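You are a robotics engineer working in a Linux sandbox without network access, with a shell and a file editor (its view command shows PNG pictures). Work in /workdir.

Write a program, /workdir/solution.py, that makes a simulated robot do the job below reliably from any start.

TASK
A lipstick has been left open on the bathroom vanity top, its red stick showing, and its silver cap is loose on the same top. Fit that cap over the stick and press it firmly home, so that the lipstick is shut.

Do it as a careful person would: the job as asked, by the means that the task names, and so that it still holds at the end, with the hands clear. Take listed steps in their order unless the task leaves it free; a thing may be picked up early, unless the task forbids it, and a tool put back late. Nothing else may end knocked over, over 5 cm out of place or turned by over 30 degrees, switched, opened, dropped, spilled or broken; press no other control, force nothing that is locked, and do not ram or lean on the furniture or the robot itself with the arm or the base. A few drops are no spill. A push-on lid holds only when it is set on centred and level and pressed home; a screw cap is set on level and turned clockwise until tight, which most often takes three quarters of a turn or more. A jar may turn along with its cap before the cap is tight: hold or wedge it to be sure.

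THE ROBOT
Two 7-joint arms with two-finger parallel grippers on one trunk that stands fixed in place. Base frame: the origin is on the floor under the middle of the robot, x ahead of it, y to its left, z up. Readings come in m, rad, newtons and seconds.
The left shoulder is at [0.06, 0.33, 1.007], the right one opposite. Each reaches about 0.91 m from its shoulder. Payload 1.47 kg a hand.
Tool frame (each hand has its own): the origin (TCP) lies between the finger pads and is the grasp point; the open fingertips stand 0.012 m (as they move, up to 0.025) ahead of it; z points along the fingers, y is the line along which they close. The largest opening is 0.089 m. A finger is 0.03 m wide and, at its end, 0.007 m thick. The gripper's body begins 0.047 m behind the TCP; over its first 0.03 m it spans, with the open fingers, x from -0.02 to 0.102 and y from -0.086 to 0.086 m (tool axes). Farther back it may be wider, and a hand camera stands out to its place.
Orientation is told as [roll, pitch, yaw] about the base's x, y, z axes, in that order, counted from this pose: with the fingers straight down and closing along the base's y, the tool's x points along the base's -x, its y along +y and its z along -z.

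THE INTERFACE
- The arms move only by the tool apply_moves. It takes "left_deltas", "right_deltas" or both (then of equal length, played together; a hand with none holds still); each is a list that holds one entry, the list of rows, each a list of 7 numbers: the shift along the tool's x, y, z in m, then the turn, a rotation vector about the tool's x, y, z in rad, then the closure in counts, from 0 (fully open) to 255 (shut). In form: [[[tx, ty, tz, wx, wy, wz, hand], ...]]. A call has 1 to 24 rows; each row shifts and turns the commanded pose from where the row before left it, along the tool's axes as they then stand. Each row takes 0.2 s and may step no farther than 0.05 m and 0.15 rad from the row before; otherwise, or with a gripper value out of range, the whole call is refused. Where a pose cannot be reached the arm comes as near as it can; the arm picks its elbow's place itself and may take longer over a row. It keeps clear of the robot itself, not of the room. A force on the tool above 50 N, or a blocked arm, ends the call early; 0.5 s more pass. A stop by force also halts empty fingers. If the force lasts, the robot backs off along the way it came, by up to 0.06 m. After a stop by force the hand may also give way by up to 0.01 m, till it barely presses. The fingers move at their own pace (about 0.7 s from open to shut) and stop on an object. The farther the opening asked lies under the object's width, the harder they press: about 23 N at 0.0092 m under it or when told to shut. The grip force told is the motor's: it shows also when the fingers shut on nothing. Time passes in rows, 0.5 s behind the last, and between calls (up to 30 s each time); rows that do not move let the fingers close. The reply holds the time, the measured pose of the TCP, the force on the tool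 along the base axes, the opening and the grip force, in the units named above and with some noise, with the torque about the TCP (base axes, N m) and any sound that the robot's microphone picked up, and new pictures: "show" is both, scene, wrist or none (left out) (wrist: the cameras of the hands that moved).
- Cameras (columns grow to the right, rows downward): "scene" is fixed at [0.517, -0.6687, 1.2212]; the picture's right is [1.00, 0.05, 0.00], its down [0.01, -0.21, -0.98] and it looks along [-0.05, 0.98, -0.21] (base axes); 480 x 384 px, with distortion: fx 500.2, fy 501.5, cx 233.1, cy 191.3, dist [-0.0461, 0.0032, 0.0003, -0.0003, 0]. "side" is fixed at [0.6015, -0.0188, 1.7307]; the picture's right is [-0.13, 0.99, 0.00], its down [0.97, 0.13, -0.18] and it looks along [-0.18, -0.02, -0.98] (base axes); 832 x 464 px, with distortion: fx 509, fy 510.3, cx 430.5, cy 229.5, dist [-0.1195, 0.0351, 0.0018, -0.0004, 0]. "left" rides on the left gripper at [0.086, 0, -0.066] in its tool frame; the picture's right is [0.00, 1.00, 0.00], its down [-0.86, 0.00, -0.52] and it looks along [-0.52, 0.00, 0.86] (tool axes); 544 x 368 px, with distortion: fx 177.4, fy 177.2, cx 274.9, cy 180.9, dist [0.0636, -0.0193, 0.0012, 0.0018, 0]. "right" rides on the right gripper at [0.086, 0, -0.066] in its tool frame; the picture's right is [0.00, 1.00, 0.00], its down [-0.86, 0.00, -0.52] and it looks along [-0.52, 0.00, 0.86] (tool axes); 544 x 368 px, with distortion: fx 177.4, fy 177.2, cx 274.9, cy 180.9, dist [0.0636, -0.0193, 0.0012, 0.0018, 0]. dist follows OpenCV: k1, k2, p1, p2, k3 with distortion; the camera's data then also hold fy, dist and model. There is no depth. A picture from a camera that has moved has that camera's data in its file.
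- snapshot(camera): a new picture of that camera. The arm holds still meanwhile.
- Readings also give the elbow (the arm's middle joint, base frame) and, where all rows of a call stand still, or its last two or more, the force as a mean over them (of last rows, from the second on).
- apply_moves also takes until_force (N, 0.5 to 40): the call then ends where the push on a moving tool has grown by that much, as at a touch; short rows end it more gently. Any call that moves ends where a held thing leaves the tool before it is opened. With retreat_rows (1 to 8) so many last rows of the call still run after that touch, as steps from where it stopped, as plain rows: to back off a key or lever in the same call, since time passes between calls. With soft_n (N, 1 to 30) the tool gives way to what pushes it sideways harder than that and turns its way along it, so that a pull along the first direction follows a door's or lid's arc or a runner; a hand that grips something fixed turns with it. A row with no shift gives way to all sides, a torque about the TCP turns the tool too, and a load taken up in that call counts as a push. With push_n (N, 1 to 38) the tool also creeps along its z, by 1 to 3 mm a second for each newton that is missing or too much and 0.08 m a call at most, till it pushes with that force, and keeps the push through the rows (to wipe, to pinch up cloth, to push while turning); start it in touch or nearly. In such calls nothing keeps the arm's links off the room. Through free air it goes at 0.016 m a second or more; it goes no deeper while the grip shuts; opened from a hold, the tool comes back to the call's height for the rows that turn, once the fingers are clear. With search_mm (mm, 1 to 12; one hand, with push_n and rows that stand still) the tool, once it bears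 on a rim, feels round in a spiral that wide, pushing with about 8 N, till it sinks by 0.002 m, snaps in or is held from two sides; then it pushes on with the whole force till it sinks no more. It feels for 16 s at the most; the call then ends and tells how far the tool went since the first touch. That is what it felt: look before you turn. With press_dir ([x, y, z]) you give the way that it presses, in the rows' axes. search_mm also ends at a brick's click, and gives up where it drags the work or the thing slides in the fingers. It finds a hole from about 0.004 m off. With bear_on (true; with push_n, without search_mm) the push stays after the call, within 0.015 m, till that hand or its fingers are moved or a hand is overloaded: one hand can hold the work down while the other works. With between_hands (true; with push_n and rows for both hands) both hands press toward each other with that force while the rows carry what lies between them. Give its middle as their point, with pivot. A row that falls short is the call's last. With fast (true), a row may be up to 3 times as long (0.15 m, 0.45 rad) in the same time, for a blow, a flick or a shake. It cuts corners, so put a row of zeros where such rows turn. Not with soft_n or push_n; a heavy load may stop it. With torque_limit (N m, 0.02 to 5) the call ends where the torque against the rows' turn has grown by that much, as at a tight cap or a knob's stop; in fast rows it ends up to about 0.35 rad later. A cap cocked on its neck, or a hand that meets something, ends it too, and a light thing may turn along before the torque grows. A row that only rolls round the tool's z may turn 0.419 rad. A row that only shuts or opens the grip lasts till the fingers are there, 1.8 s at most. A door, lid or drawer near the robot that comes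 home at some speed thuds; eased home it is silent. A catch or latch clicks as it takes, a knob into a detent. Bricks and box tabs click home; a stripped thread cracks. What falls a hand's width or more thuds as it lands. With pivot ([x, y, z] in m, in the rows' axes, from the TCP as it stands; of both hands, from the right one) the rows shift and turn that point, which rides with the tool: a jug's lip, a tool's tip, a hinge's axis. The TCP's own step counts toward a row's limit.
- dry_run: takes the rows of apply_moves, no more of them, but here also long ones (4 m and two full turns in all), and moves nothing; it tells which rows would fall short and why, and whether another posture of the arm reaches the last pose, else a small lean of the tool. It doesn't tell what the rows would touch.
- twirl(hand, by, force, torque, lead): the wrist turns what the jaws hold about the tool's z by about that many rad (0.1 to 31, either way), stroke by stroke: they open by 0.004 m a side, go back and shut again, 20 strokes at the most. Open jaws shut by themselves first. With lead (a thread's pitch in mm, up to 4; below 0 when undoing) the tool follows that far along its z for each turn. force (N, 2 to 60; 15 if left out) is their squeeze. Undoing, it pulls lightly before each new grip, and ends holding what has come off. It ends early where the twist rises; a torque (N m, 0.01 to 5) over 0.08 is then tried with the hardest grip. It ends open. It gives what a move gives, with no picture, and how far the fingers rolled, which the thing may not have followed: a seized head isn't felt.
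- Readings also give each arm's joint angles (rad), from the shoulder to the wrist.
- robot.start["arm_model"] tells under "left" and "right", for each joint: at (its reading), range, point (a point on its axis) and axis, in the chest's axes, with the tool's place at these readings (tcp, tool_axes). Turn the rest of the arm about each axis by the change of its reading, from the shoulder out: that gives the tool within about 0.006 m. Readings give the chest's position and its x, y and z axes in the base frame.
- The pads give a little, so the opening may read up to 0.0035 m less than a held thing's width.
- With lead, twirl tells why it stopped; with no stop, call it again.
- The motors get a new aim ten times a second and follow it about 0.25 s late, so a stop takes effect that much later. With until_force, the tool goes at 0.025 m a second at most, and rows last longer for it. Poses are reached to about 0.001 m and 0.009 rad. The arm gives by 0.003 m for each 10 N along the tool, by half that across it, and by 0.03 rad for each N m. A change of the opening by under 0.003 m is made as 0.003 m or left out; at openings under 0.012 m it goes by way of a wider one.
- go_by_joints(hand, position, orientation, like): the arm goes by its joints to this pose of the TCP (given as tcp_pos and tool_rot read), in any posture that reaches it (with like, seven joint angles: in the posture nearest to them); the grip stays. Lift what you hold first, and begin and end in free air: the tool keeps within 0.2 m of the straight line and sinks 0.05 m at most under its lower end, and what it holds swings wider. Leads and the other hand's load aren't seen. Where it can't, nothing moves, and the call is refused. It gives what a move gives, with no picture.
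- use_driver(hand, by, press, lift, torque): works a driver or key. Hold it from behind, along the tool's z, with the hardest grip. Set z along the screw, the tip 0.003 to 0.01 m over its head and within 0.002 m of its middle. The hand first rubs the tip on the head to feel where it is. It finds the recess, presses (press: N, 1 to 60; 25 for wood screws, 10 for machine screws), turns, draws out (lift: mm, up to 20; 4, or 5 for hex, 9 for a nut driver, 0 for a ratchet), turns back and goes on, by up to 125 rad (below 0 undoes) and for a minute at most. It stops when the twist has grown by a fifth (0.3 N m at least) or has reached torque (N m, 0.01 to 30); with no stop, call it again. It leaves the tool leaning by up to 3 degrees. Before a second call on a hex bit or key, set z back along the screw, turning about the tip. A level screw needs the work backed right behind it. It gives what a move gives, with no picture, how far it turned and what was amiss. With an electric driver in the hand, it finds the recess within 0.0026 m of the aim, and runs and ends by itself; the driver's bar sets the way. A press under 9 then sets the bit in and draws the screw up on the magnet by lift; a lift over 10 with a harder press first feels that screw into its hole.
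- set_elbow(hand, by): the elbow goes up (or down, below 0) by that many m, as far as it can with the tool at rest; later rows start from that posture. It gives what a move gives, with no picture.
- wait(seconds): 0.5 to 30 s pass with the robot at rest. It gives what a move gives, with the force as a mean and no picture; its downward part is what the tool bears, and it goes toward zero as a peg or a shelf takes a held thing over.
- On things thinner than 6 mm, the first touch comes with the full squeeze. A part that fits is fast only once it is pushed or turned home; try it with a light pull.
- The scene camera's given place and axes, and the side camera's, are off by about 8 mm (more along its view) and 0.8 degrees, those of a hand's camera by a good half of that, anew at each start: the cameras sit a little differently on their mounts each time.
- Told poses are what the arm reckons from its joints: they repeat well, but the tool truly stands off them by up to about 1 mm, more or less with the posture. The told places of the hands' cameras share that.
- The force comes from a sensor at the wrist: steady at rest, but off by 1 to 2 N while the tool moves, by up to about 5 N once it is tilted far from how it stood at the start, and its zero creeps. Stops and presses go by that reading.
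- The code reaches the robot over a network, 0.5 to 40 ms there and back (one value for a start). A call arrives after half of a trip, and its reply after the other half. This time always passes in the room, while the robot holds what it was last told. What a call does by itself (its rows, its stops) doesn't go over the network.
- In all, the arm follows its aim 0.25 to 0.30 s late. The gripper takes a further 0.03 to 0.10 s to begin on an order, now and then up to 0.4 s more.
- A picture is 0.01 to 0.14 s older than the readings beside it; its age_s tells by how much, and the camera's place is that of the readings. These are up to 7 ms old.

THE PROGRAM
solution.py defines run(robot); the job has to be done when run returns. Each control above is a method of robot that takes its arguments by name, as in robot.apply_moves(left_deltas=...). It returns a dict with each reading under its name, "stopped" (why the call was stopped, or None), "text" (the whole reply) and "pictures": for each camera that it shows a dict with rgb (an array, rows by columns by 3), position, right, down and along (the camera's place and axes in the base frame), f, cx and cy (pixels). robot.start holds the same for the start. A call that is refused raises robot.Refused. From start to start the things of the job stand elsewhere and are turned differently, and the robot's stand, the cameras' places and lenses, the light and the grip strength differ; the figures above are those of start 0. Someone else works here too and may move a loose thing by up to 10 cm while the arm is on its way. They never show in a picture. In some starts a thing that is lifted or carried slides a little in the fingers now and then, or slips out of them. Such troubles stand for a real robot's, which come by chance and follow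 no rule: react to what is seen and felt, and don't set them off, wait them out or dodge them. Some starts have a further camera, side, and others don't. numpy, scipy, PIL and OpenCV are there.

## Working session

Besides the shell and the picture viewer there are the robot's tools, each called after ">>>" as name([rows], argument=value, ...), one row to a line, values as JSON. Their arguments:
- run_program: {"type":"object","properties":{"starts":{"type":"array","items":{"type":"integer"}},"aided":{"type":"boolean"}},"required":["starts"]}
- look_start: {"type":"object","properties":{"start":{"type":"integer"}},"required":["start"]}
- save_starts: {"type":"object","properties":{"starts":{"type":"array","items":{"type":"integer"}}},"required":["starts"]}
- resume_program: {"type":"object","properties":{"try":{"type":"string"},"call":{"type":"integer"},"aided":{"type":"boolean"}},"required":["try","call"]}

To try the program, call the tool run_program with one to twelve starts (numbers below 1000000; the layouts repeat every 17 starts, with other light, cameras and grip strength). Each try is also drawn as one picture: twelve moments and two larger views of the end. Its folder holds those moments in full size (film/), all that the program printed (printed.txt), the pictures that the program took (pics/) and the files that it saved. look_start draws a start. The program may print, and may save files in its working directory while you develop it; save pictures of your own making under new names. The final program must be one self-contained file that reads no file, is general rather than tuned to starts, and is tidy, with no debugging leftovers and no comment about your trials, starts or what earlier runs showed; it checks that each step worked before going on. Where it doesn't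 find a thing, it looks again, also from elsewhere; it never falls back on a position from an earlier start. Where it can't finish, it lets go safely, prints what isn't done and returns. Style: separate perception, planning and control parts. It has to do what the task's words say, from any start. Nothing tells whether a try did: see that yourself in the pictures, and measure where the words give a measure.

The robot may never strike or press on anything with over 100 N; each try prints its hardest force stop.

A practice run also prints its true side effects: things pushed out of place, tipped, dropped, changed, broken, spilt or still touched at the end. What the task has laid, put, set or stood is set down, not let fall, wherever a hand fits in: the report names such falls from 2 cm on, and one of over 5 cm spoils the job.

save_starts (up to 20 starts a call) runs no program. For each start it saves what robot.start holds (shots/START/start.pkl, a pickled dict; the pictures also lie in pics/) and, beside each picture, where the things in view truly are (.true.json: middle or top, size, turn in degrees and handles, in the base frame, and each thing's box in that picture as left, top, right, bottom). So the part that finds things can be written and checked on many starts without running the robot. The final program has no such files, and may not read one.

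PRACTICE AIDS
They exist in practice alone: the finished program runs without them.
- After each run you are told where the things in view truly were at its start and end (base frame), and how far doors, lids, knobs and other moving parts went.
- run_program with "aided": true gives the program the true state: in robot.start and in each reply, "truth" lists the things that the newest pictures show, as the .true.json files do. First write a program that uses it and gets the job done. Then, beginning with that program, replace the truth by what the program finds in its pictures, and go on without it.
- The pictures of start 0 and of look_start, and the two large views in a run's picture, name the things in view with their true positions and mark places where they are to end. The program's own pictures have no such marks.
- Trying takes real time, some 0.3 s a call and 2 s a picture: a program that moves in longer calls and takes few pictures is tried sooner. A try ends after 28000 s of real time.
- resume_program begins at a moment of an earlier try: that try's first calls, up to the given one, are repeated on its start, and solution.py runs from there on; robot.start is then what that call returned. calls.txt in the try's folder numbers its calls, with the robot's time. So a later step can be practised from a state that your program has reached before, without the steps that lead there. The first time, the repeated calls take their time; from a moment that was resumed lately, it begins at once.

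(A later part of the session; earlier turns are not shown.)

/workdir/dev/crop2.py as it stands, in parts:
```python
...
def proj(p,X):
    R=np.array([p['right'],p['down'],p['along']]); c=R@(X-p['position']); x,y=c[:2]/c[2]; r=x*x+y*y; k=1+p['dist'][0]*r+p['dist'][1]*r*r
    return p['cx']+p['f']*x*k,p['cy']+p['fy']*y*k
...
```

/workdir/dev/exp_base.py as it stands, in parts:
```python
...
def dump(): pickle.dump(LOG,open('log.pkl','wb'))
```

View /workdir/view/a.png

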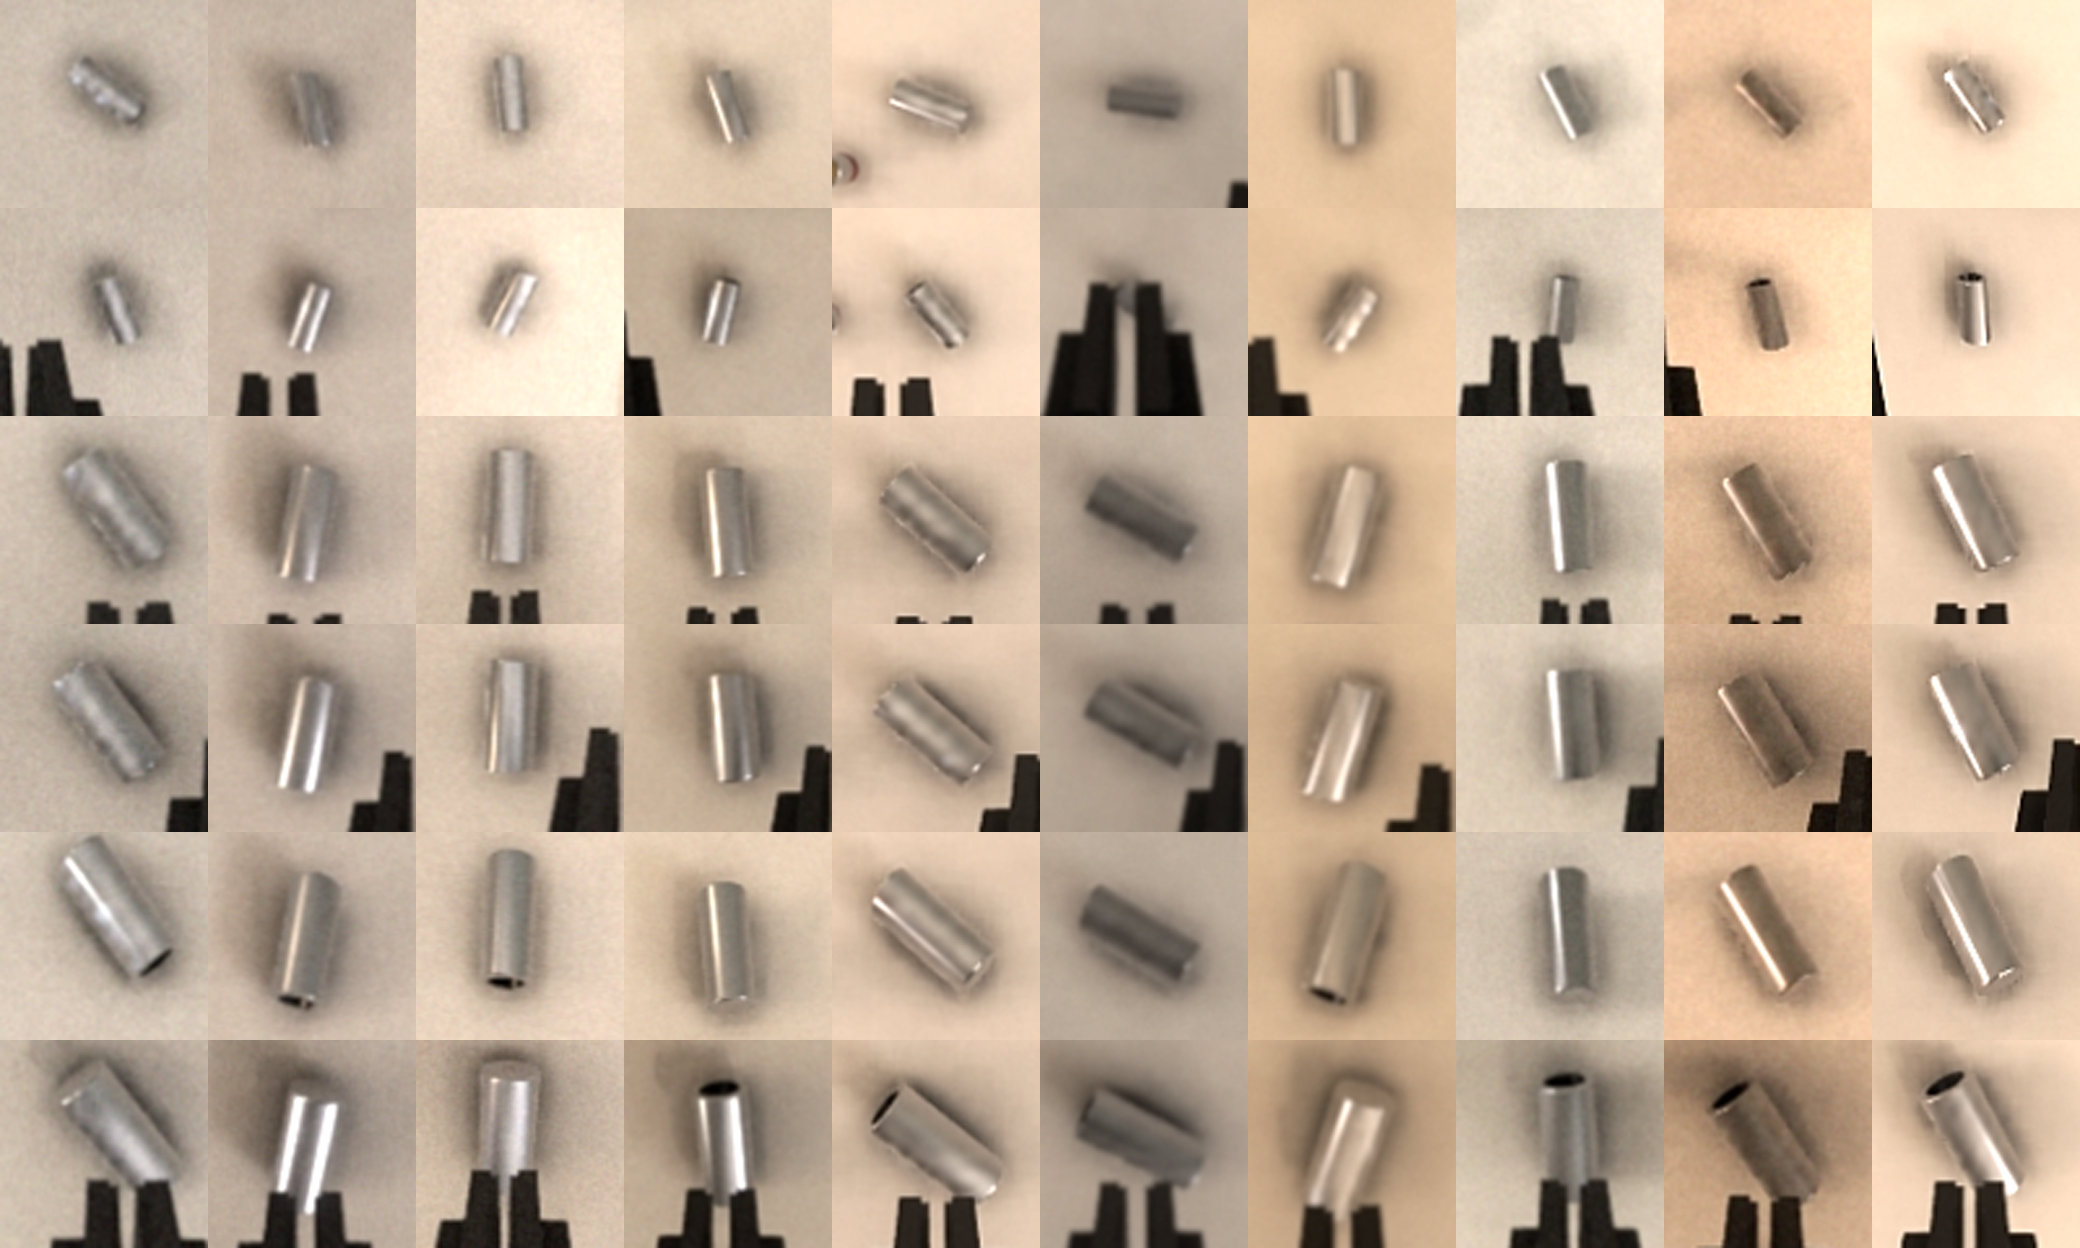

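```bash
cd /workdir/dev; cp src/p1_view.py old_p1.py; cp src/p0_head.py old_p0.py
cat > src/p0_head.py <<'E'
"""Shut an open lipstick: fit its cap over the stick and press it home.

The right hand does the work, leaning outward for reach with its camera on top.
The file has four parts: perception, planning, control and the job itself.
Lengths are in metres, angles in radians, and places in the robot's base frame.
"""
from dataclasses import dataclass, replace
from functools import cached_property
from itertools import combinations, product

import cv2
import numpy as np
from scipy.optimize import least_squares
from scipy.spatial.transform import Rotation

UP = np.array([0.0, 0.0, 1.0])

# The two things. Heights count from the lipstick's foot, or from the cap's mouth.
RADIUS = 0.0105
CAP_LENGTH = 0.047
BORE_RADIUS = 0.0075
LIPSTICK_LENGTH = 0.066
STICK_MIDDLE = 0.054
SLEEVE_TOP = 0.0457
SHOULDER = 0.026


class Setback(Exception):
    """A step did not work out; the job looks again and takes it from there."""


@dataclass(frozen=True)
class Thing:
    """A round thing: the middle of its foot (of a cap, its mouth), its axis and its length."""
    foot: np.ndarray
    axis: np.ndarray
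    length: float

    def at(self, height):
        return self.foot + height * self.axis

    @property
    def middle(self):
        return self.at(self.length / 2)

    @property
    def top(self):
        return self.at(self.length)

    @property
    def stands(self):
        return self.axis[2] > 0.7


@dataclass(frozen=True)
class Pose:
    """The hand's grasp point, and its axes as the columns of a matrix."""
    position: np.ndarray
    axes: np.ndarray

    def shifted(self, shift):
        return Pose(self.position + shift, self.axes)

    def to_tool(self, thing):
        return Thing((thing.foot - self.position) @ self.axes, thing.axis @ self.axes, thing.length)

    def to_base(self, thing):
        return Thing(self.position + thing.foot @ self.axes.T, thing.axis @ self.axes.T, thing.length)


def unit(vector):
    return vector / np.maximum(np.linalg.norm(vector, axis=-1, keepdims=True), 1e-12)


def heading(azimuth):
    """The level unit vector (or vectors) of an azimuth."""
    return np.stack([np.cos(azimuth), np.sin(azimuth), np.zeros_like(azimuth)], axis=-1)


def azimuth_of(vector):
    return float(np.arctan2(vector[1], vector[0]))


def level(vector):
    return vector * (1.0 - UP)


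def apart(first, second):
    """The distance of two places, seen from above."""
    return float(np.linalg.norm(level(first - second)))


E
cat > src/p1_view.py <<'E'
# ======================================================================================
# Perception
# ======================================================================================

class View:
    """A picture of the hand's camera, with the geometry and edge maps to measure in it."""

    def __init__(self, picture, mount):
        self.rgb = picture["rgb"].astype(np.float32)
        told = np.column_stack([picture["right"], picture["down"], picture["along"]])
        self.told_axes = Rotation.from_matrix(told).as_matrix()
        self.told_eye = np.asarray(picture["position"], float)
        self.focal = np.array([picture["f"], picture.get("fy", picture["f"])])
        self.centre = np.array([picture["cx"], picture["cy"]])
        self.distortion = np.asarray(picture.get("dist", np.zeros(5)), float)
        self.remount(mount)

    def remount(self, mount):
        """Apply the camera's error on its mount: a rotation vector and a shift."""
        self.axes = self.told_axes @ Rotation.from_rotvec(mount[:3]).as_matrix()
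        self.eye = self.told_eye + self.told_axes @ mount[3:6]

    def project(self, points):
        local = (points - self.eye) @ self.axes
        depth = np.maximum(local[..., 2], 1e-3)
        x, y = local[..., 0] / depth, local[..., 1] / depth
        k1, k2, p1, p2, k3 = self.distortion
        r2 = np.minimum(x * x + y * y, 3.5)
        radial = 1 + r2 * (k1 + r2 * (k2 + r2 * k3))
        bent = np.stack([x * radial + 2 * p1 * x * y + p2 * (r2 + 2 * x * x),
                         y * radial + 2 * p2 * x * y + p1 * (r2 + 2 * y * y)], axis=-1)
        return bent * self.focal + self.centre

    def ray(self, pixel):
        bent = (np.asarray(pixel, float) - self.centre) / self.focal
        flat = cv2.undistortPoints(bent.reshape(1, 1, 2), np.eye(3), self.distortion)
        return unit(self.axes @ np.append(flat.ravel(), 1.0))

    def cast(self, pixel, height):
        """Where a pixel's ray meets the level plane at that height."""
        ray = self.ray(pixel)
        return self.eye + ray * (height - self.eye[2]) / min(ray[2], -1e-3)

    @cached_property
    def balanced(self):
        """The colours in units of the pale top, which fills the brighter half of the view."""
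        pixels = self.rgb[::4, ::4].reshape(-1, 3)
        brightness = pixels.sum(axis=1)
        return self.rgb / np.median(pixels[brightness >= np.median(brightness)], axis=0)

    @cached_property
    def grey(self):
        """Brightness, without the thin glints of polished edges."""
        grey = cv2.GaussianBlur(self.balanced.mean(axis=2), (0, 0), 0.5)
        return Channel(cv2.morphologyEx(grey, cv2.MORPH_OPEN, np.ones((3, 3), np.uint8)), 0.004, False)

    @cached_property
    def red(self):
        """Redness, weighed so that gold, silver and the top all come out near zero."""
        return Channel(self.balanced @ np.array([1.0, -1.35, 0.35], np.float32), 0.015, True)


def sample(image, pixels):
    """The image's values at an array of (column, row) places; zero outside of it."""
    flat = pixels.reshape(-1, 2).astype(np.float32)
    width = 1024
    grid = np.resize(flat, (-(-len(flat) // width), width, 2))
    values = cv2.remap(image, grid, None, cv2.INTER_LINEAR).reshape(-1, *image.shape[2:])
    return values[:len(flat)].reshape(pixels.shape[:-1] + image.shape[2:])


def peaks(image, least, most):
    """The pixels of the highest local peaks in the upper half, which the fingers leave free."""
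    found = (image >= cv2.dilate(image, np.ones((15, 15), np.uint8))) & (image > least)
    rows, columns = np.nonzero(found[:len(image) // 2])
    order = np.argsort(-image[rows, columns])[:most]
    return np.column_stack([columns, rows])[order].astype(float)


@dataclass
class Outline:
    """Points of a model's edges in a picture, their outward normals and lengths."""
    pixels: np.ndarray
    normals: np.ndarray
    lengths: np.ndarray


def outline(view, profile, thing, count=36):
    """The edges that a convex round part shows; the thing may hold arrays of poses."""
    heights, radii = np.array(profile).T
    foot, axis = (v[..., None, :] for v in np.broadcast_arrays(thing.foot, thing.axis))
    eye_height = np.sum((view.eye - foot) * axis, axis=-1)
    outward = view.eye - foot - eye_height[..., None] * axis
    distance = np.maximum(np.linalg.norm(outward, axis=-1), 1e-6)
    near = unit(outward + 1e-9)
    across = np.cross(axis, near)

    def surface(height, radius, angle):
        spoke = np.cos(angle)[..., None] * near + np.sin(angle)[..., None] * across
        return foot + np.asarray(height)[..., None] * axis + np.asarray(radius)[..., None] * spoke

    # A band of the surface faces the camera where the cosine of the angle passes its limit.
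    slopes = np.diff(radii) / np.diff(heights)
    walls = [(r + s * (eye_height - h)) / distance for h, r, s in zip(heights, radii, slopes)]
    limits = [np.where(eye_height < heights[0], -2, 2), *walls,
              np.where(eye_height > heights[-1], -2, 2)]
    steps = np.linspace(0, 2 * np.pi, count + 1)
    cosines = np.cos(steps[:-1] + np.pi / count)
    lines = []
    for k, (height, radius) in enumerate(profile):
        below, above = cosines > limits[k], cosines > limits[k + 1]
        lines.append((surface(height, radius, steps), below != above))
    part = np.linspace(0, 1, count // 4 + 1)
    for (k, limit), side in product(enumerate(walls), (1, -1)):
        angle = side * np.arccos(np.clip(limit, -1, 1))
        wall = surface(heights[k] + part * (heights[k + 1] - heights[k]),
                       radii[k] + part * (radii[k + 1] - radii[k]), angle)
        lines.append((wall, np.abs(limit) < 1))

    pixels, tangents, lengths = [], [], []
    for points, seen in lines:
        corners = view.project(points)
        pixels.append((corners[..., 1:, :] + corners[..., :-1, :]) / 2)
        tangents.append(np.diff(corners, axis=-2))
        lengths.append(np.linalg.norm(tangents[-1], axis=-1) * seen)
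    pixels = np.concatenate(pixels, axis=-2)
    normals = unit(np.concatenate(tangents, axis=-2)[..., ::-1] * (1, -1))
    middle = view.project(foot + heights.mean() * axis)
    normals *= np.sign(np.sum(normals * (pixels - middle), axis=-1, keepdims=True))
    return Outline(pixels, normals, np.concatenate(lengths, axis=-1))


class Channel:
    """One channel of a picture and its edges. A signed one only counts edges higher inside."""

    def __init__(self, image, floor, signed):
        self.image = cv2.GaussianBlur(image, (0, 0), 0.7)
        self.gradient = np.dstack([cv2.Scharr(self.image, cv2.CV_32F, dx, 1 - dx) / 32 for dx in (1, 0)])
        grain = float(np.median(np.linalg.norm(self.gradient[::3, ::3], axis=2)))
        self.floor = max(floor, 1.5 * grain)
        self.signed = signed

    def score(self, edges, swell=0.0):
        """The share of an outline that lies on edges which run its way."""
        gradient = sample(self.gradient, edges.pixels + swell * edges.normals)
        inward = -np.sum(gradient * edges.normals, axis=-1)
        power = np.sum(gradient ** 2, axis=-1)
        agreeing = inward * np.abs(inward) if self.signed else 2 * inward ** 2 - power
        evidence = agreeing / (power + self.floor ** 2)
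        return np.sum(evidence * edges.lengths, axis=-1) / np.maximum(edges.lengths.sum(axis=-1), 1e-6)

    def misses(self, edges, swell):
        """How far out (pixels) the picture's edge lies from each point, and how clear it is."""
        offsets = np.linspace(-2.5, 2.5, 21)[:, None]
        probes = edges.pixels + (swell + offsets)[..., None] * edges.normals
        inward = -np.sum(sample(self.gradient, probes) * edges.normals, axis=-1)
        steepness = inward if self.signed else np.abs(inward)
        peak = np.maximum(steepness.max(axis=0), 1e-6)
        crest = np.maximum(steepness - 0.6 * peak, 0) + 1e-9
        return np.sum(crest * offsets, axis=0) / crest.sum(axis=0), 1 / (1 + (2 * self.floor / peak) ** 2)


@dataclass(frozen=True)
class Part:
    """Something to look for: its profile as (height, radius) pairs and the channel that shows it.

    Of its edges only those count whose normal's downward component lies within facing.
    """
    profile: tuple
    channel: str
    facing: tuple = ((-1.0, 1.0),)

    def edges(self, view, thing):
        edges = outline(view, self.profile, thing)
        down = edges.normals[..., 1]
        wanted = np.any([(low <= down) & (down <= high) for low, high in self.facing], axis=0)
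        return replace(edges, lengths=edges.lengths * wanted)


STICK = Part(((SLEEVE_TOP, 0.0056), (0.058, 0.0056), (LIPSTICK_LENGTH, 0.0018)), "red")
CAP_TOP = Part(((CAP_LENGTH, 0.0100),), "grey")
LYING_CAP = Part(((0.0, 0.0090), (CAP_LENGTH, 0.0090)), "grey")
HELD_TOP = replace(CAP_TOP, facing=((-1.0, -0.5), (0.5, 1.0)))
HELD_MOUTH = Part(((0.0, RADIUS),), "grey", facing=((-1.0, -0.6),))


@dataclass
class Fit:
    """Where a part fits, how much wider (pixels) it shows, and how well (0 to 1) in the worst view."""
    thing: Thing
    swell: float
    score: float


def fit(views, part, place, reach, step, swell=None):
    """Lay a part's outline on the edges of the views: first on a grid, then to a fraction of a pixel.

    place turns an array of parameters into a thing; each is tried up to its reach, by its step.
    The swell is fitted too unless it is given.
    """
    channels = [getattr(view, part.channel) for view in views]
    spans = [size * np.arange(-round(far / size), round(far / size) + 1) for far, size in zip(reach, step)]
    grid = np.stack(np.meshgrid(*spans), axis=-1).reshape(-1, len(step))
    free, swell = swell is None, swell or 0.0

    def scores(values):
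        return [c.score(part.edges(view, place(values)), swell) for view, c in zip(views, channels)]

    best = grid[np.argmax(np.sum(scores(grid), axis=0))]
    for spread in (2.0, 1.0, 0.6, 0.5, 0.5):
        normal, pull = 0.05 * np.eye(len(step) + 1), np.zeros(len(step) + 1)
        for view, channel in zip(views, channels):
            edges = part.edges(view, place(best))
            nudged = part.edges(view, place(best + 0.001 * np.diag(step)))
            slopes = np.sum((nudged.pixels - edges.pixels) * edges.normals, axis=-1) / 0.001
            slopes = np.vstack([slopes, np.full(slopes.shape[1], float(free))])
            misses, clearness = channel.misses(edges, swell)
            weighted = slopes * edges.lengths * clearness / (1 + (misses / spread) ** 2)
            normal, pull = normal + weighted @ slopes.T, pull + weighted @ misses
        change = np.linalg.solve(normal, pull)
        best, swell = best + change[:-1] * step, swell + change[-1]
    return Fit(place(best), swell, float(min(scores(best))))


E
cat > src/p2_find.py <<'E'
def fit_standing(views, part, thing, reach):
    """Find an upright thing near a place, at that place's height."""
    def place(shift):
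        return replace(thing, foot=thing.foot + shift @ np.eye(2, 3))

    return fit(views, part, place, (reach, reach), (0.001, 0.001))


def fit_lying(views, part, middle, length, reach):
    """Find a lying thing near a place, pointing any way."""
    def place(values):
        axis = heading(values[..., 2])
        return Thing(middle + values[..., :2] @ np.eye(2, 3) - axis * length / 2, axis, length)

    return fit(views, part, place, (reach, reach, np.pi / 2), (0.002, 0.002, np.pi / 14))


def red_spots(view):
    """The pixels of small red things."""
    red = view.red.image
    return peaks(cv2.GaussianBlur(red, (0, 0), 1.5) - cv2.GaussianBlur(red, (0, 0), 8), 0.08, 8)


def lone_spots(view):
    """The pixels of small things that are surrounded by a plain surface."""
    power = np.sum(view.grey.gradient ** 2, axis=2)
    busy = power / (power + (2 * view.grey.floor) ** 2)
    radii = np.hypot(*np.mgrid[-32:33, -32:33])
    inner, ring = radii < 11, (radii > 24) & (radii < 32)
    kernel = inner / inner.sum() - 1.5 * ring / ring.sum()
    return peaks(cv2.filter2D(busy, -1, kernel), 0.05, 6)


def sight_stick(view, pixel, height):
    """The lipstick whose red stick is near that pixel, given the stick's height; or None."""
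    guess = Thing(view.cast(pixel, height) - STICK_MIDDLE * UP, UP, LIPSTICK_LENGTH)
    found = fit_standing([view], STICK, guess, 0.008)
    return found if found.score > 0.7 and abs(found.swell + 0.4) < 1.2 else None


def find_stick(view, top):
    """The best fit of an open lipstick that stands on the top anywhere in the view; or None."""
    found = (sight_stick(view, pixel, top + STICK_MIDDLE) for pixel in red_spots(view))
    return max(filter(None, found), key=lambda each: each.score, default=None)


def triangulate_stick(first, second):
    """An open lipstick that two views agree on, at whatever height; or None."""
    found = []
    for pixels in product(red_spots(first), red_spots(second)):
        rays = np.column_stack([first.ray(pixels[0]), -second.ray(pixels[1])])
        ranges = np.linalg.lstsq(rays, second.eye - first.eye, rcond=None)[0]
        points = first.eye + ranges[0] * rays[:, 0], second.eye - ranges[1] * rays[:, 1]
        if 0.1 < min(ranges) and max(ranges) < 0.7 and np.linalg.norm(points[0] - points[1]) < 0.012:
            height = (points[0][2] + points[1][2]) / 2
            fits = [sight_stick(view, pixel, height) for view, pixel in zip((first, second), pixels)]
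            if all(fits):
                found.append((fits[0].score + fits[1].score, fits[1].thing))
    return max(found, key=lambda each: each[0])[1] if found else None


def calibrate(sightings, point):
    """The camera's error on its mount and the place of a point, from (view, pixel) sightings of it.

    Also gives each sighting's remaining miss in pixels.
    """
    usual_error = np.array([0.008, 0.008, 0.008, 0.004, 0.004, 0.008])

    def residuals(values):
        for view, _ in sightings:
            view.remount(values[:6])
        misses = [(view.project(values[6:]) - pixel) / 0.25 for view, pixel in sightings]
        return np.concatenate([*misses, values[:6] / usual_error])

    solved = least_squares(residuals, np.append(np.zeros(6), point), x_scale=1e-3, loss="soft_l1")
    misses = 0.25 * np.linalg.norm(solved.fun[:-6].reshape(-1, 2), axis=1)
    return solved.x[:6], solved.x[6:], misses


def fit_cap(views, near, top, reach):
    """The better fit of a standing and of a lying cap near a place on the top."""
    above = level(near) + top * UP
    standing = fit_standing(views, CAP_TOP, Thing(above, UP, CAP_LENGTH), reach)
    lying = fit_lying(views, LYING_CAP, above + RADIUS * UP, CAP_LENGTH, reach)
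    return standing, lying


E
cat > load.py <<'E'
import pickle,glob,numpy as np,os,sys,time
np.set_printoptions(precision=2,suppress=True,linewidth=220)
H=os.path.dirname(os.path.abspath(__file__))
def source(upto='p9'): return ''.join(open(f).read() for f in sorted(glob.glob(H+'/src/p*.py')) if os.path.basename(f)[:2]<=upto)
exec(compile(source(),'sol','exec'),globals())
def log(d): return pickle.load(open(glob.glob(f'{H}/../runs/{d}')[0]+'/log.pkl','rb'))
def foot(l,n):
    t=l['truth'][n]; return np.array([*t['centre'][:2],0.86])
def cal6(by):
    V={t:View(by[t]['pic'],np.zeros(6)) for t in by}
    lip=triangulate_stick(V['surveyA'],V['surveyB']); first=lip
    if lip is None: lip=Thing(foot(by['cal0'],'lipstick'),UP,.066)
    S=[]; top=lip.foot[2]; m=np.zeros(6); sc=[]
    for t in ['surveyA','surveyB','cal0','cal1','cal2','cal4','cal5']:
        if t not in V: continue
        V[t].remount(m); f=find_stick(V[t],top)
        sc.append((f.score,f.swell) if f else (0,0))
        if f: S.append((V[t],V[t].project(f.thing.at(STICK_MIDDLE))))
        if len(S)>=2:
            m,p,miss=calibrate(S,lip.at(STICK_MIDDLE)); top=p[2]-STICK_MIDDLE
    for v in V.values(): v.remount(m)
    return V,m,p-STICK_MIDDLE*UP,miss,first,np.array(sc).T
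E
cat > t2.py <<'E'
from load import *
for s in range(7,17):
    by={l['tag']:l for l in log(f'006_start{s}')}; t0=time.time()
    V,m,lip,miss,first,sc=cal6(by); T=foot(by['cal0'],'lipstick')
    print(s,'first',None if first is None else (first.foot-T)*1e3,'mount',m*1e3,'lip',(lip-T)*1e3,'miss',miss,'%.1fs'%(time.time()-t0)); print('   ',sc[0],sc[1])
    top=lip[2]
    for t in ['surveyA','surveyB','lyingA','lyingB']:
        C=foot(by['capA' if t[0]=='s' else 'lyD'],'lipstick cap'); out=[]
        for px in lone_spots(V[t]):
            p=V[t].cast(px,top+0.025)
            a,b=fit_cap([V[t]],p,top,0.016)
            k='C' if apart(p,C)<.03 else 'L' if apart(p,T)<.04 else '-'
            out.append(f'{k} {a.score:.2f}/{a.swell:.1f} {b.score:.2f}/{b.swell:.1f}'+(' e%.0f'%(1e3*apart((a if t[0]=='s' else b).thing.middle,C)) if k=='C' else ''))
        print('     ',t,V[t].project(C+.025*UP).round(),' | '.join(out))
E
python t2.py
```

```text
7 first None mount [-3.84  0.25 -3.12 -4.64  4.18 15.55] lip [-1.11 -1.21 -1.39] miss [0.01 0.14 0.03 0.1  0.01] 0.4s
    [0.   0.94 0.94 0.94 0.   0.88 0.94] [ 0.   -0.35 -0.09 -1.12  0.   -0.66 -0.38]
      surveyA [235. 137.] - 0.53/-0.8 0.37/-2.1 | C 0.95/-0.2 0.39/0.5 e2 | L 0.70/-0.5 0.45/-0.1 | - 0.17/1.4 0.31/-0.5 | L 0.55/-2.6 0.47/-0.5 | - -0.04/2.5 0.26/-3.9
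      surveyB [308. 195.] L 0.62/0.7 0.57/-0.9 | - 0.14/9.1 0.24/3.6 | - 0.15/1.8 0.65/-0.9 | - 0.17/-0.9 0.66/-1.9 | - 0.09/-0.2 0.33/0.2 | - 0.29/-0.5 0.32/0.6
      lyingA [246. 124.] - 0.71/0.6 0.30/-1.2 | C 0.48/-0.3 0.69/0.8 e9 | L 0.64/-0.5 0.21/-0.5 | - 0.32/-0.8 0.34/-0.8 | - 0.34/0.9 0.31/-0.1 | L 0.56/-2.5 0.48/-0.1
      lyingB [323. 191.] L 0.57/1.2 0.48/-1.4 | - 0.20/8.9 0.28/1.1 | - 0.19/-0.9 0.66/-1.3 | - 0.23/-1.4 0.62/-1.2 | - 0.30/-0.1 0.56/-0.7 | - 0.23/-0.4 0.56/-0.8
8 first [-3.24 -0.56 -3.82] mount [ 9.36 -2.94  5.6   1.42  0.24 -0.9 ] lip [-0.9   0.2  -1.63] miss [0.01 0.07 0.08 0.03 0.14] 0.3s
    [0.96 0.96 0.94 0.   0.   0.95 0.97] [-0.46 -0.65 -0.61  0.    0.   -0.05 -0.26]
      surveyA [201. 167.] - 0.67/-0.1 0.33/-1.4 | C 0.86/-0.3 0.64/0.2 e0 | L 0.70/0.1 0.67/-0.8 | - 0.51/-0.7 0.58/-1.3 | - 0.36/-0.2 0.50/-0.1 | - 0.45/-0.2 0.32/0.2
      surveyB [265. 202.] L 0.80/-0.4 0.52/0.5 | - 0.00/-0.0 0.29/-1.5 | - 0.00/-0.0 0.63/-1.5 | - 0.20/1.5 0.55/-1.9 | - 0.18/2.0 0.54/-1.8 | - 0.45/-0.2 0.42/-1.0
      lyingA [209. 142.] L 0.68/0.2 0.68/-1.0 | - 0.68/-0.2 0.23/-1.3 | - 0.54/-1.7 0.56/-0.8 | C 0.39/0.6 0.62/0.6 e8 | C 0.31/-0.7 0.60/0.1 e11 | - 0.43/-0.1 0.27/-0.0
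      lyingB [286. 186.] L 0.90/0.2 0.48/0.6 | C 0.35/0.9 0.76/-0.2 e3 | - 0.21/-0.6 0.31/-1.9 | - -0.07/4.3 0.65/-1.7 | - 0.16/0.8 0.54/-2.1 | - 0.16/2.5 0.54/-2.2
9 first [ 1.34  7.14 -1.85] mount [-4.48  7.13  1.47  2.33  3.98 -1.19] lip [ 0.83  0.39 -0.83] miss [0.08 0.15 0.16 0.06 0.02 0.06] 0.3s
    [0.95 0.94 0.94 0.93 0.   0.93 0.94] [-0.44 -0.64 -0.5  -0.79  0.   -0.46 -0.47]
      surveyA [231. 139.] - 0.57/0.5 0.28/-1.6 | C 0.91/-0.3 0.43/0.4 e1 | L 0.62/-0.4 0.59/-0.2 | L 0.62/-0.4 0.54/-1.2 | - 0.24/-0.1 0.36/0.6 | - 0.14/1.6 0.25/0.5
      surveyB [301. 194.] L 0.69/0.9 0.30/0.2 | - 0.17/2.5 0.30/-2.4 | - 0.06/3.2 0.73/-1.2 | - 0.17/0.6 0.55/-2.0 | - 0.24/0.0 0.65/-1.8 | - 0.25/-0.4 0.31/-1.8
      lyingA [279. 128.] - 0.71/-1.0 0.38/-0.2 | L 0.65/-0.2 0.68/-0.7 | C 0.40/0.5 0.75/1.3 e8 | - 0.00/-0.0 0.36/-2.4 | - 0.29/2.1 0.39/0.2 | - 0.28/1.7 0.30/0.9
      lyingB [345. 205.] L 0.81/-1.9 0.30/-0.7 | - 0.00/-0.0 0.38/0.2 | - 0.18/1.3 0.37/-2.0 | - 0.04/4.2 0.63/-1.0 | - 0.19/-0.8 0.69/-1.5 | - 0.11/1.2 0.38/-2.0
10 first [ -4.13  -1.45 -11.61] mount [  0.5    2.07   0.01   1.25  -0.23 -12.17] lip [-0.68 -0.79 -0.88] miss [0.12 0.21 0.21 0.08 0.03 0.17] 0.3s
    [0.96 0.97 0.95 0.96 0.   0.93 0.96] [-0.49 -0.79 -0.59 -0.74  0.   -0.41 -0.56]
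      surveyA [234. 143.] - 0.73/-1.1 0.31/-1.2 | L 0.69/0.0 0.71/-1.0 | C 0.62/1.0 0.60/0.8 e2 | - 0.65/-0.9 0.54/-0.4 | - 0.21/-1.1 0.43/0.5 | - 0.19/3.3 0.35/-2.0
      surveyB [302. 197.] L 0.90/-0.4 0.54/0.9 | - 0.18/1.6 0.70/-1.1 | - 0.23/1.5 0.67/-1.2 | - -0.10/-0.6 0.64/-1.0 | - 0.18/0.1 0.65/-1.7 | - 0.36/-1.3 0.33/-2.1
      lyingA [260. 141.] - 0.80/-1.8 0.37/-1.0 | L 0.63/-0.3 0.67/-1.0 | C 0.47/0.7 0.76/1.0 e9 | - 0.65/-1.0 0.45/-0.4 | - 0.14/0.9 0.38/0.4 | - 0.00/0.0 0.50/-2.8
      lyingB [324. 206.] L 0.92/-0.6 0.40/-0.0 | - 0.09/0.7 0.65/-1.3 | - 0.08/0.5 0.67/-1.3 | - 0.15/-0.7 0.65/-1.8 | - 0.14/0.9 0.64/-1.5 | - 0.21/0.5 0.27/-2.0
11 first None mount [ 1.9  -5.6  13.28  0.9  -1.55  5.64] lip [ 0.8  -0.11 -1.19] miss [0.01 0.21 0.02 0.13 0.02] 0.2s
    [0.97 0.   0.96 0.96 0.   0.96 0.97] [-0.29  0.   -0.02 -0.47  0.   -0.22 -0.25]
      surveyA [203. 137.] - 0.58/-0.2 0.30/-1.4 | L 0.70/-0.4 0.75/-1.0 | C 0.77/-0.3 0.37/0.5 e22 | - 0.61/-1.6 0.44/-2.2 | - 0.24/0.5 0.41/-1.0 | - 0.00/-0.0 0.61/0.0
      surveyB [283. 180.] - 0.23/12.2 0.29/-1.0 | - 0.22/10.6 0.30/-0.7 | - 0.06/3.6 0.61/-1.7 | L 0.62/-0.2 0.41/-0.8 | - 0.03/3.5 0.67/-1.9 | - 0.20/1.0 0.58/-2.5
      lyingA [212. 135.] - 0.55/-0.2 0.20/-1.5 | L 0.60/-0.2 0.72/-1.0 | - 0.58/-1.4 0.46/-2.1 | - 0.46/0.5 0.51/-1.1 | C 0.58/0.3 0.64/0.6 e7 | - 0.28/0.3 0.49/-0.7
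      lyingB [293. 184.] - 0.17/11.3 0.27/-2.7 | L 0.57/0.3 0.40/-0.7 | - 0.04/4.1 0.57/-1.7 | - 0.03/-0.5 0.56/0.6 | C 0.21/0.2 0.73/1.2 e7 | - 0.13/2.0 0.61/-2.4
12 first [-3.56 -1.13  2.74] mount [-2.21 -2.61  3.99  2.5   1.64 -4.88] lip [-0.86 -1.54  0.27] miss [0.04 0.14 0.31 0.05 0.3  0.08] 0.3s
    [0.93 0.96 0.93 0.93 0.   0.92 0.96] [-0.67 -0.8  -0.76 -0.99  0.   -0.41 -0.58]
      surveyA [200. 164.] - 0.66/1.3 0.28/-0.8 | C 0.95/-0.2 0.63/0.2 e2 | L 0.64/-0.2 0.57/0.1 | L 0.36/-2.6 0.69/-0.6 | - 0.54/-1.5 0.54/-0.5 | - 0.23/2.0 0.50/-0.5
      surveyB [264. 198.] L 0.63/0.5 0.48/-1.0 | - -0.11/-2.4 0.60/-1.1 | - 0.00/-0.0 0.61/-1.2 | - 0.17/3.2 0.68/-1.3 | - 0.11/2.3 0.65/-1.5 | - 0.19/2.1 0.71/-1.8
      lyingA [222. 172.] - 0.69/0.6 0.33/-1.9 | L 0.65/-0.5 0.65/0.1 | C 0.49/-0.2 0.94/-0.0 e2 | L 0.44/-2.6 0.67/-0.3 | - 0.49/-1.0 0.56/-1.1 | - 0.23/1.4 0.55/-0.4
      lyingB [279. 214.] L 0.62/-0.3 0.51/-0.4 | - 0.18/1.9 0.67/-1.6 | - 0.00/-0.0 0.63/-1.3 | - 0.14/2.9 0.66/-1.6 | - 0.16/-1.1 0.63/-1.3 | - 0.00/-0.0 0.14/-3.2
13 first [-4.2   0.47 11.21] mount [ 1.6   4.76  0.61  0.13 -5.34  4.43] lip [ 2.1   2.64 -0.3 ] miss [0.04 0.01 0.09 0.14] 0.2s
    [0.95 0.91 0.   0.   0.   0.9  0.95] [-0.45 -0.66  0.    0.    0.   -0.97 -0.53]
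      surveyA [234. 145.] - 0.41/-0.1 0.43/-1.1 | C 0.96/-0.2 0.44/0.3 e3 | L 0.52/-0.6 0.59/-0.0 | - 0.11/7.1 0.35/-0.8 | - 0.11/5.5 0.35/0.7 | - 0.00/-0.0 0.40/-2.1
      surveyB [305. 201.] L 0.91/-2.3 0.31/-1.7 | - 0.24/-0.5 0.69/-1.8 | - 0.03/2.0 0.69/-1.5 | - 0.03/0.1 0.66/-1.4 | - 0.22/0.7 0.65/-1.9 | - 0.00/-0.0 0.60/-1.5
      lyingA [250. 145.] - 0.64/1.4 0.32/-1.9 | L 0.58/-1.1 0.59/0.0 | C 0.45/0.4 0.64/-0.9 e11 | - 0.00/-0.0 0.42/-2.1 | - 0.12/5.3 0.34/0.7 | - 0.15/3.6 0.34/-0.2
      lyingB [319. 209.] L 0.86/-2.1 0.28/-1.4 | - 0.17/-0.9 0.70/-1.2 | - 0.20/-1.4 0.68/-1.5 | - 0.20/-1.2 0.67/-1.4 | - 0.24/1.1 0.70/-2.0 | - 0.28/0.7 0.60/-1.5
14 first [ 1.72 -2.73 -6.46] mount [ 5.77  5.8  -1.25 -4.97  4.71 -6.41] lip [-2.35 -0.79  0.6 ] miss [0.17 0.52 0.23 0.15 0.23 0.26] 0.3s
    [0.94 0.95 0.95 0.95 0.   0.94 0.96] [-0.46 -0.48 -1.09 -0.58  0.   -0.9  -0.23]
      surveyA [208. 135.] - 0.65/1.4 0.37/-0.3 | L 0.64/-0.5 0.62/-0.1 | C 0.96/0.1 0.64/0.5 e2 | - 0.35/-2.2 0.50/-2.2 | - 0.25/2.9 0.34/-0.0 | - 0.25/1.2 0.32/-0.1
      surveyB [284. 178.] L 0.62/-0.1 0.47/-0.4 | - 0.24/4.7 0.34/0.4 | C 0.96/-0.2 0.37/-0.2 e1 | - 0.15/1.7 0.66/-1.3 | - 0.17/0.9 0.62/-1.7 | - 0.13/1.3 0.57/-1.9
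      lyingA [225. 142.] - 0.62/1.6 0.36/-1.3 | L 0.62/-0.3 0.63/0.1 | C 0.42/0.2 0.78/0.4 e6 | - 0.20/-0.1 0.46/-1.6 | - 0.19/0.9 0.38/0.3 | - 0.18/-1.0 0.33/0.1
      lyingB [296. 191.] L 0.62/-0.2 0.51/-0.6 | - 0.22/-0.6 0.28/-0.6 | C 0.50/1.1 0.67/-1.3 e4 | - 0.07/3.3 0.64/-1.7 | - 0.17/-0.1 0.59/-1.9 | - 0.40/1.4 0.37/0.3
15 first None mount [-2.86 -3.12 -8.88  0.56  0.49  2.76] lip [-2.27 -1.04 -1.25] miss [0.05 0.07 0.03 0.06 0.02] 0.2s
    [0.96 0.   0.95 0.95 0.   0.94 0.96] [-0.33  0.   -0.62 -0.46  0.   -0.17 -0.11]
      surveyA [235. 140.] - 0.72/1.1 0.45/-0.1 | L 0.63/-0.2 0.61/-0.6 | C 0.94/0.1 0.43/0.4 e2 | - 0.24/1.1 0.30/0.5 | - 0.53/-0.9 0.39/-1.0 | - 0.26/-0.2 0.37/0.2
      surveyB [305. 197.] - 0.12/-1.0 0.62/-1.4 | - 0.00/-0.0 0.28/-0.5 | - 0.22/1.1 0.62/-1.3 | - 0.34/0.7 0.38/-1.5 | - 0.35/0.7 0.35/-0.1 | L 0.79/-0.2 0.53/0.9
      lyingA [264. 137.] - 0.75/1.1 0.40/-0.1 | L 0.65/0.3 0.64/-0.6 | C 0.39/-0.1 0.72/0.7 e4 | - 0.77/-3.1 0.41/-1.7 | - 0.24/2.6 0.25/1.9 | - 0.25/0.6 0.36/0.0
      lyingB [330. 207.] L 0.90/-0.2 0.47/0.9 | - 0.08/-0.1 0.64/-1.5 | - 0.18/1.4 0.66/-1.6 | - 0.18/0.3 0.67/-1.4 | - 0.06/-0.7 0.68/-1.4 | - 0.18/0.8 0.58/-1.8
16 first [0.18 0.58 4.26] mount [-2.69  6.17 -5.64  0.93  1.4   2.64] lip [ 0.39 -2.06 -1.64] miss [0.12 0.24 0.15 0.1  0.02 0.19] 0.3s
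    [0.96 0.95 0.94 0.95 0.   0.95 0.97] [-0.43 -0.84 -0.8  -0.78  0.   -0.26 -0.39]
      surveyA [262. 147.] - 0.84/-2.3 0.39/-1.5 | L 0.74/-0.5 0.67/-0.0 | C 0.87/0.4 0.52/0.5 e2 | - 0.78/-2.0 0.67/-1.2 | - -0.06/3.6 0.58/-3.0 | - 0.22/0.4 0.43/-1.8
      surveyB [324. 214.] L 0.81/0.8 0.27/-1.5 | - 0.19/0.4 0.68/-0.5 | - 0.24/-1.4 0.72/-1.6 | - 0.17/-0.3 0.68/-1.3 | - 0.15/1.3 0.67/-1.5 | - 0.25/0.4 0.45/-1.2
      lyingA [284. 146.] L 0.58/-0.7 0.68/-0.5 | - 0.65/0.8 0.38/-1.7 | C 0.46/-0.7 0.47/-0.9 e17 | - 0.77/-1.8 0.66/-1.3 | - 0.17/0.5 0.39/0.2 | - -0.07/2.7 0.62/-3.3
      lyingB [341. 222.] L 0.88/0.1 0.37/0.2 | - 0.14/1.1 0.64/-1.5 | - 0.18/1.6 0.62/-1.6 | - 0.15/-1.5 0.66/-1.7 | - 0.19/1.0 0.64/-1.5 | - 0.06/1.3 0.66/-1.2
```

```bash
cd /workdir/dev; python - <<'E'
import re
s=open('src/p1_view.py').read()
s=s.replace('''    """The pixels of the highest local peaks in the upper half, which the fingers leave free."""
    found = (image >= cv2.dilate(image, np.ones((15, 15), np.uint8))) & (image > least)
    rows, columns = np.nonzero(found[:len(image) // 2])
''','''    """The pixels of an image's highest local peaks."""
    rows, columns = np.nonzero((image >= cv2.dilate(image, np.ones((15, 15), np.uint8))) & (image > least))
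''')
open('src/p1_view.py','w').write(s)
E
cat > t3.py <<'E'
from load import *
D={}
for s in range(7,17):
    by={l['tag']:l for l in log(f'006_start{s}')}
    V,m,lip,miss,first,sc=cal6(by); T=foot(by['cal0'],'lipstick')
    print(s,'first',None if first is None else (first.foot-T)*1e3,'mount',m*1e3,'lip',(lip-T)*1e3,'miss',miss,sc[0])
    D[s]=(m,lip)
pickle.dump(D,open('cal.pkl','wb'))
rows=[]
for s in range(7,17):
    by={l['tag']:l for l in log(f'006_start{s}')}; m,lip=D[s]; r=[]
    for t in ['lyingA','lyA','lyB','surveyA','capA']:
        v=View(by[t]['pic'],m); T=by['lyD' if t[0]=='l' else 'capA']['truth']['lipstick cap']; px=v.project(np.array(T['centre']))
        g=np.linalg.norm(v.grey.gradient,axis=2); g=g/(g+0.02)
        c=cv2.getRectSubPix(g,(80,80),tuple(map(float,px)))
        r.append(cv2.resize(np.clip(c*300,0,255).astype(np.uint8),None,fx=2.4,fy=2.4,interpolation=cv2.INTER_CUBIC))
    rows.append(np.vstack(r))
cv2.imwrite('/workdir/view/a.png',np.hstack(rows))
E
python t3.py
```

```text
7 first None mount [-3.84  0.25 -3.12 -4.64  4.18 15.55] lip [-1.11 -1.21 -1.39] miss [0.01 0.14 0.03 0.1  0.01] [0.   0.94 0.94 0.94 0.   0.88 0.94]
8 first [-3.24 -0.56 -3.82] mount [ 9.27 -2.99  4.85  1.65 -0.64 -1.91] lip [ 0.14  0.6  -1.22] miss [0.07 0.07 0.26 0.09 0.06 0.03 0.2 ] [0.96 0.96 0.94 0.94 0.95 0.95 0.97]
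9 first [ 1.34  7.14 -1.85] mount [-4.45  8.26  0.42  1.74  4.45 -1.55] lip [ 0.24  0.65 -0.45] miss [0.01 0.04 0.29 0.2  0.12 0.06 0.07] [0.95 0.94 0.94 0.93 0.87 0.93 0.95]
10 first [ -4.13  -1.45 -11.61] mount [  0.31   1.12   0.96   1.75  -0.57 -11.82] lip [-0.27 -1.01 -1.19] miss [0.13 0.18 0.27 0.17 0.08 0.06 0.16] [0.96 0.97 0.95 0.96 0.96 0.93 0.96]
11 first [-0.04 -2.03  7.27] mount [ 7.15 -4.8   9.69  0.67 -0.15  5.62] lip [ 0.13 -0.29 -0.75] miss [0.09 0.16 0.43 0.07 0.05 0.06 0.11] [0.96 0.95 0.96 0.96 0.95 0.96 0.97]
12 first [-3.56 -1.13  2.74] mount [-2.51 -3.39  4.48  2.83  1.21 -4.77] lip [-0.41 -1.58  0.12] miss [0.06 0.09 0.22 0.13 0.07 0.37 0.15] [0.93 0.96 0.93 0.93 0.92 0.92 0.96]
13 first [-4.2   0.47 11.21] mount [ 2.81  3.62  4.7   0.09 -2.75  8.52] lip [-0.72  0.72 -2.11] miss [0.1  0.17 0.28 0.06 0.04 0.4  0.1 ] [0.95 0.91 0.93 0.93 0.91 0.9  0.95]
14 first [ 1.72 -2.73 -6.46] mount [ 3.68  3.22  0.58 -3.9   3.57 -5.77] lip [-1.34 -0.97  0.16] miss [0.15 0.38 0.51 0.38 0.07 0.35 0.22] [0.94 0.95 0.95 0.95 0.95 0.94 0.96]
15 first [-0.88 -0.68 -1.96] mount [-3.98 -4.2  -8.02  0.51 -0.    2.48] lip [-2.03 -0.69 -1.17] miss [0.08 0.14 0.19 0.05 0.05 0.07 0.03] [0.96 0.94 0.95 0.95 0.94 0.94 0.96]
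16 first [0.18 0.58 4.26] mount [-3.78  6.98 -6.26  0.13  0.77  1.76] lip [ 0.62 -1.14 -1.35] miss [0.17 0.35 0.11 0.18 0.13 0.09 0.27] [0.96 0.95 0.94 0.95 0.94 0.95 0.97]
```

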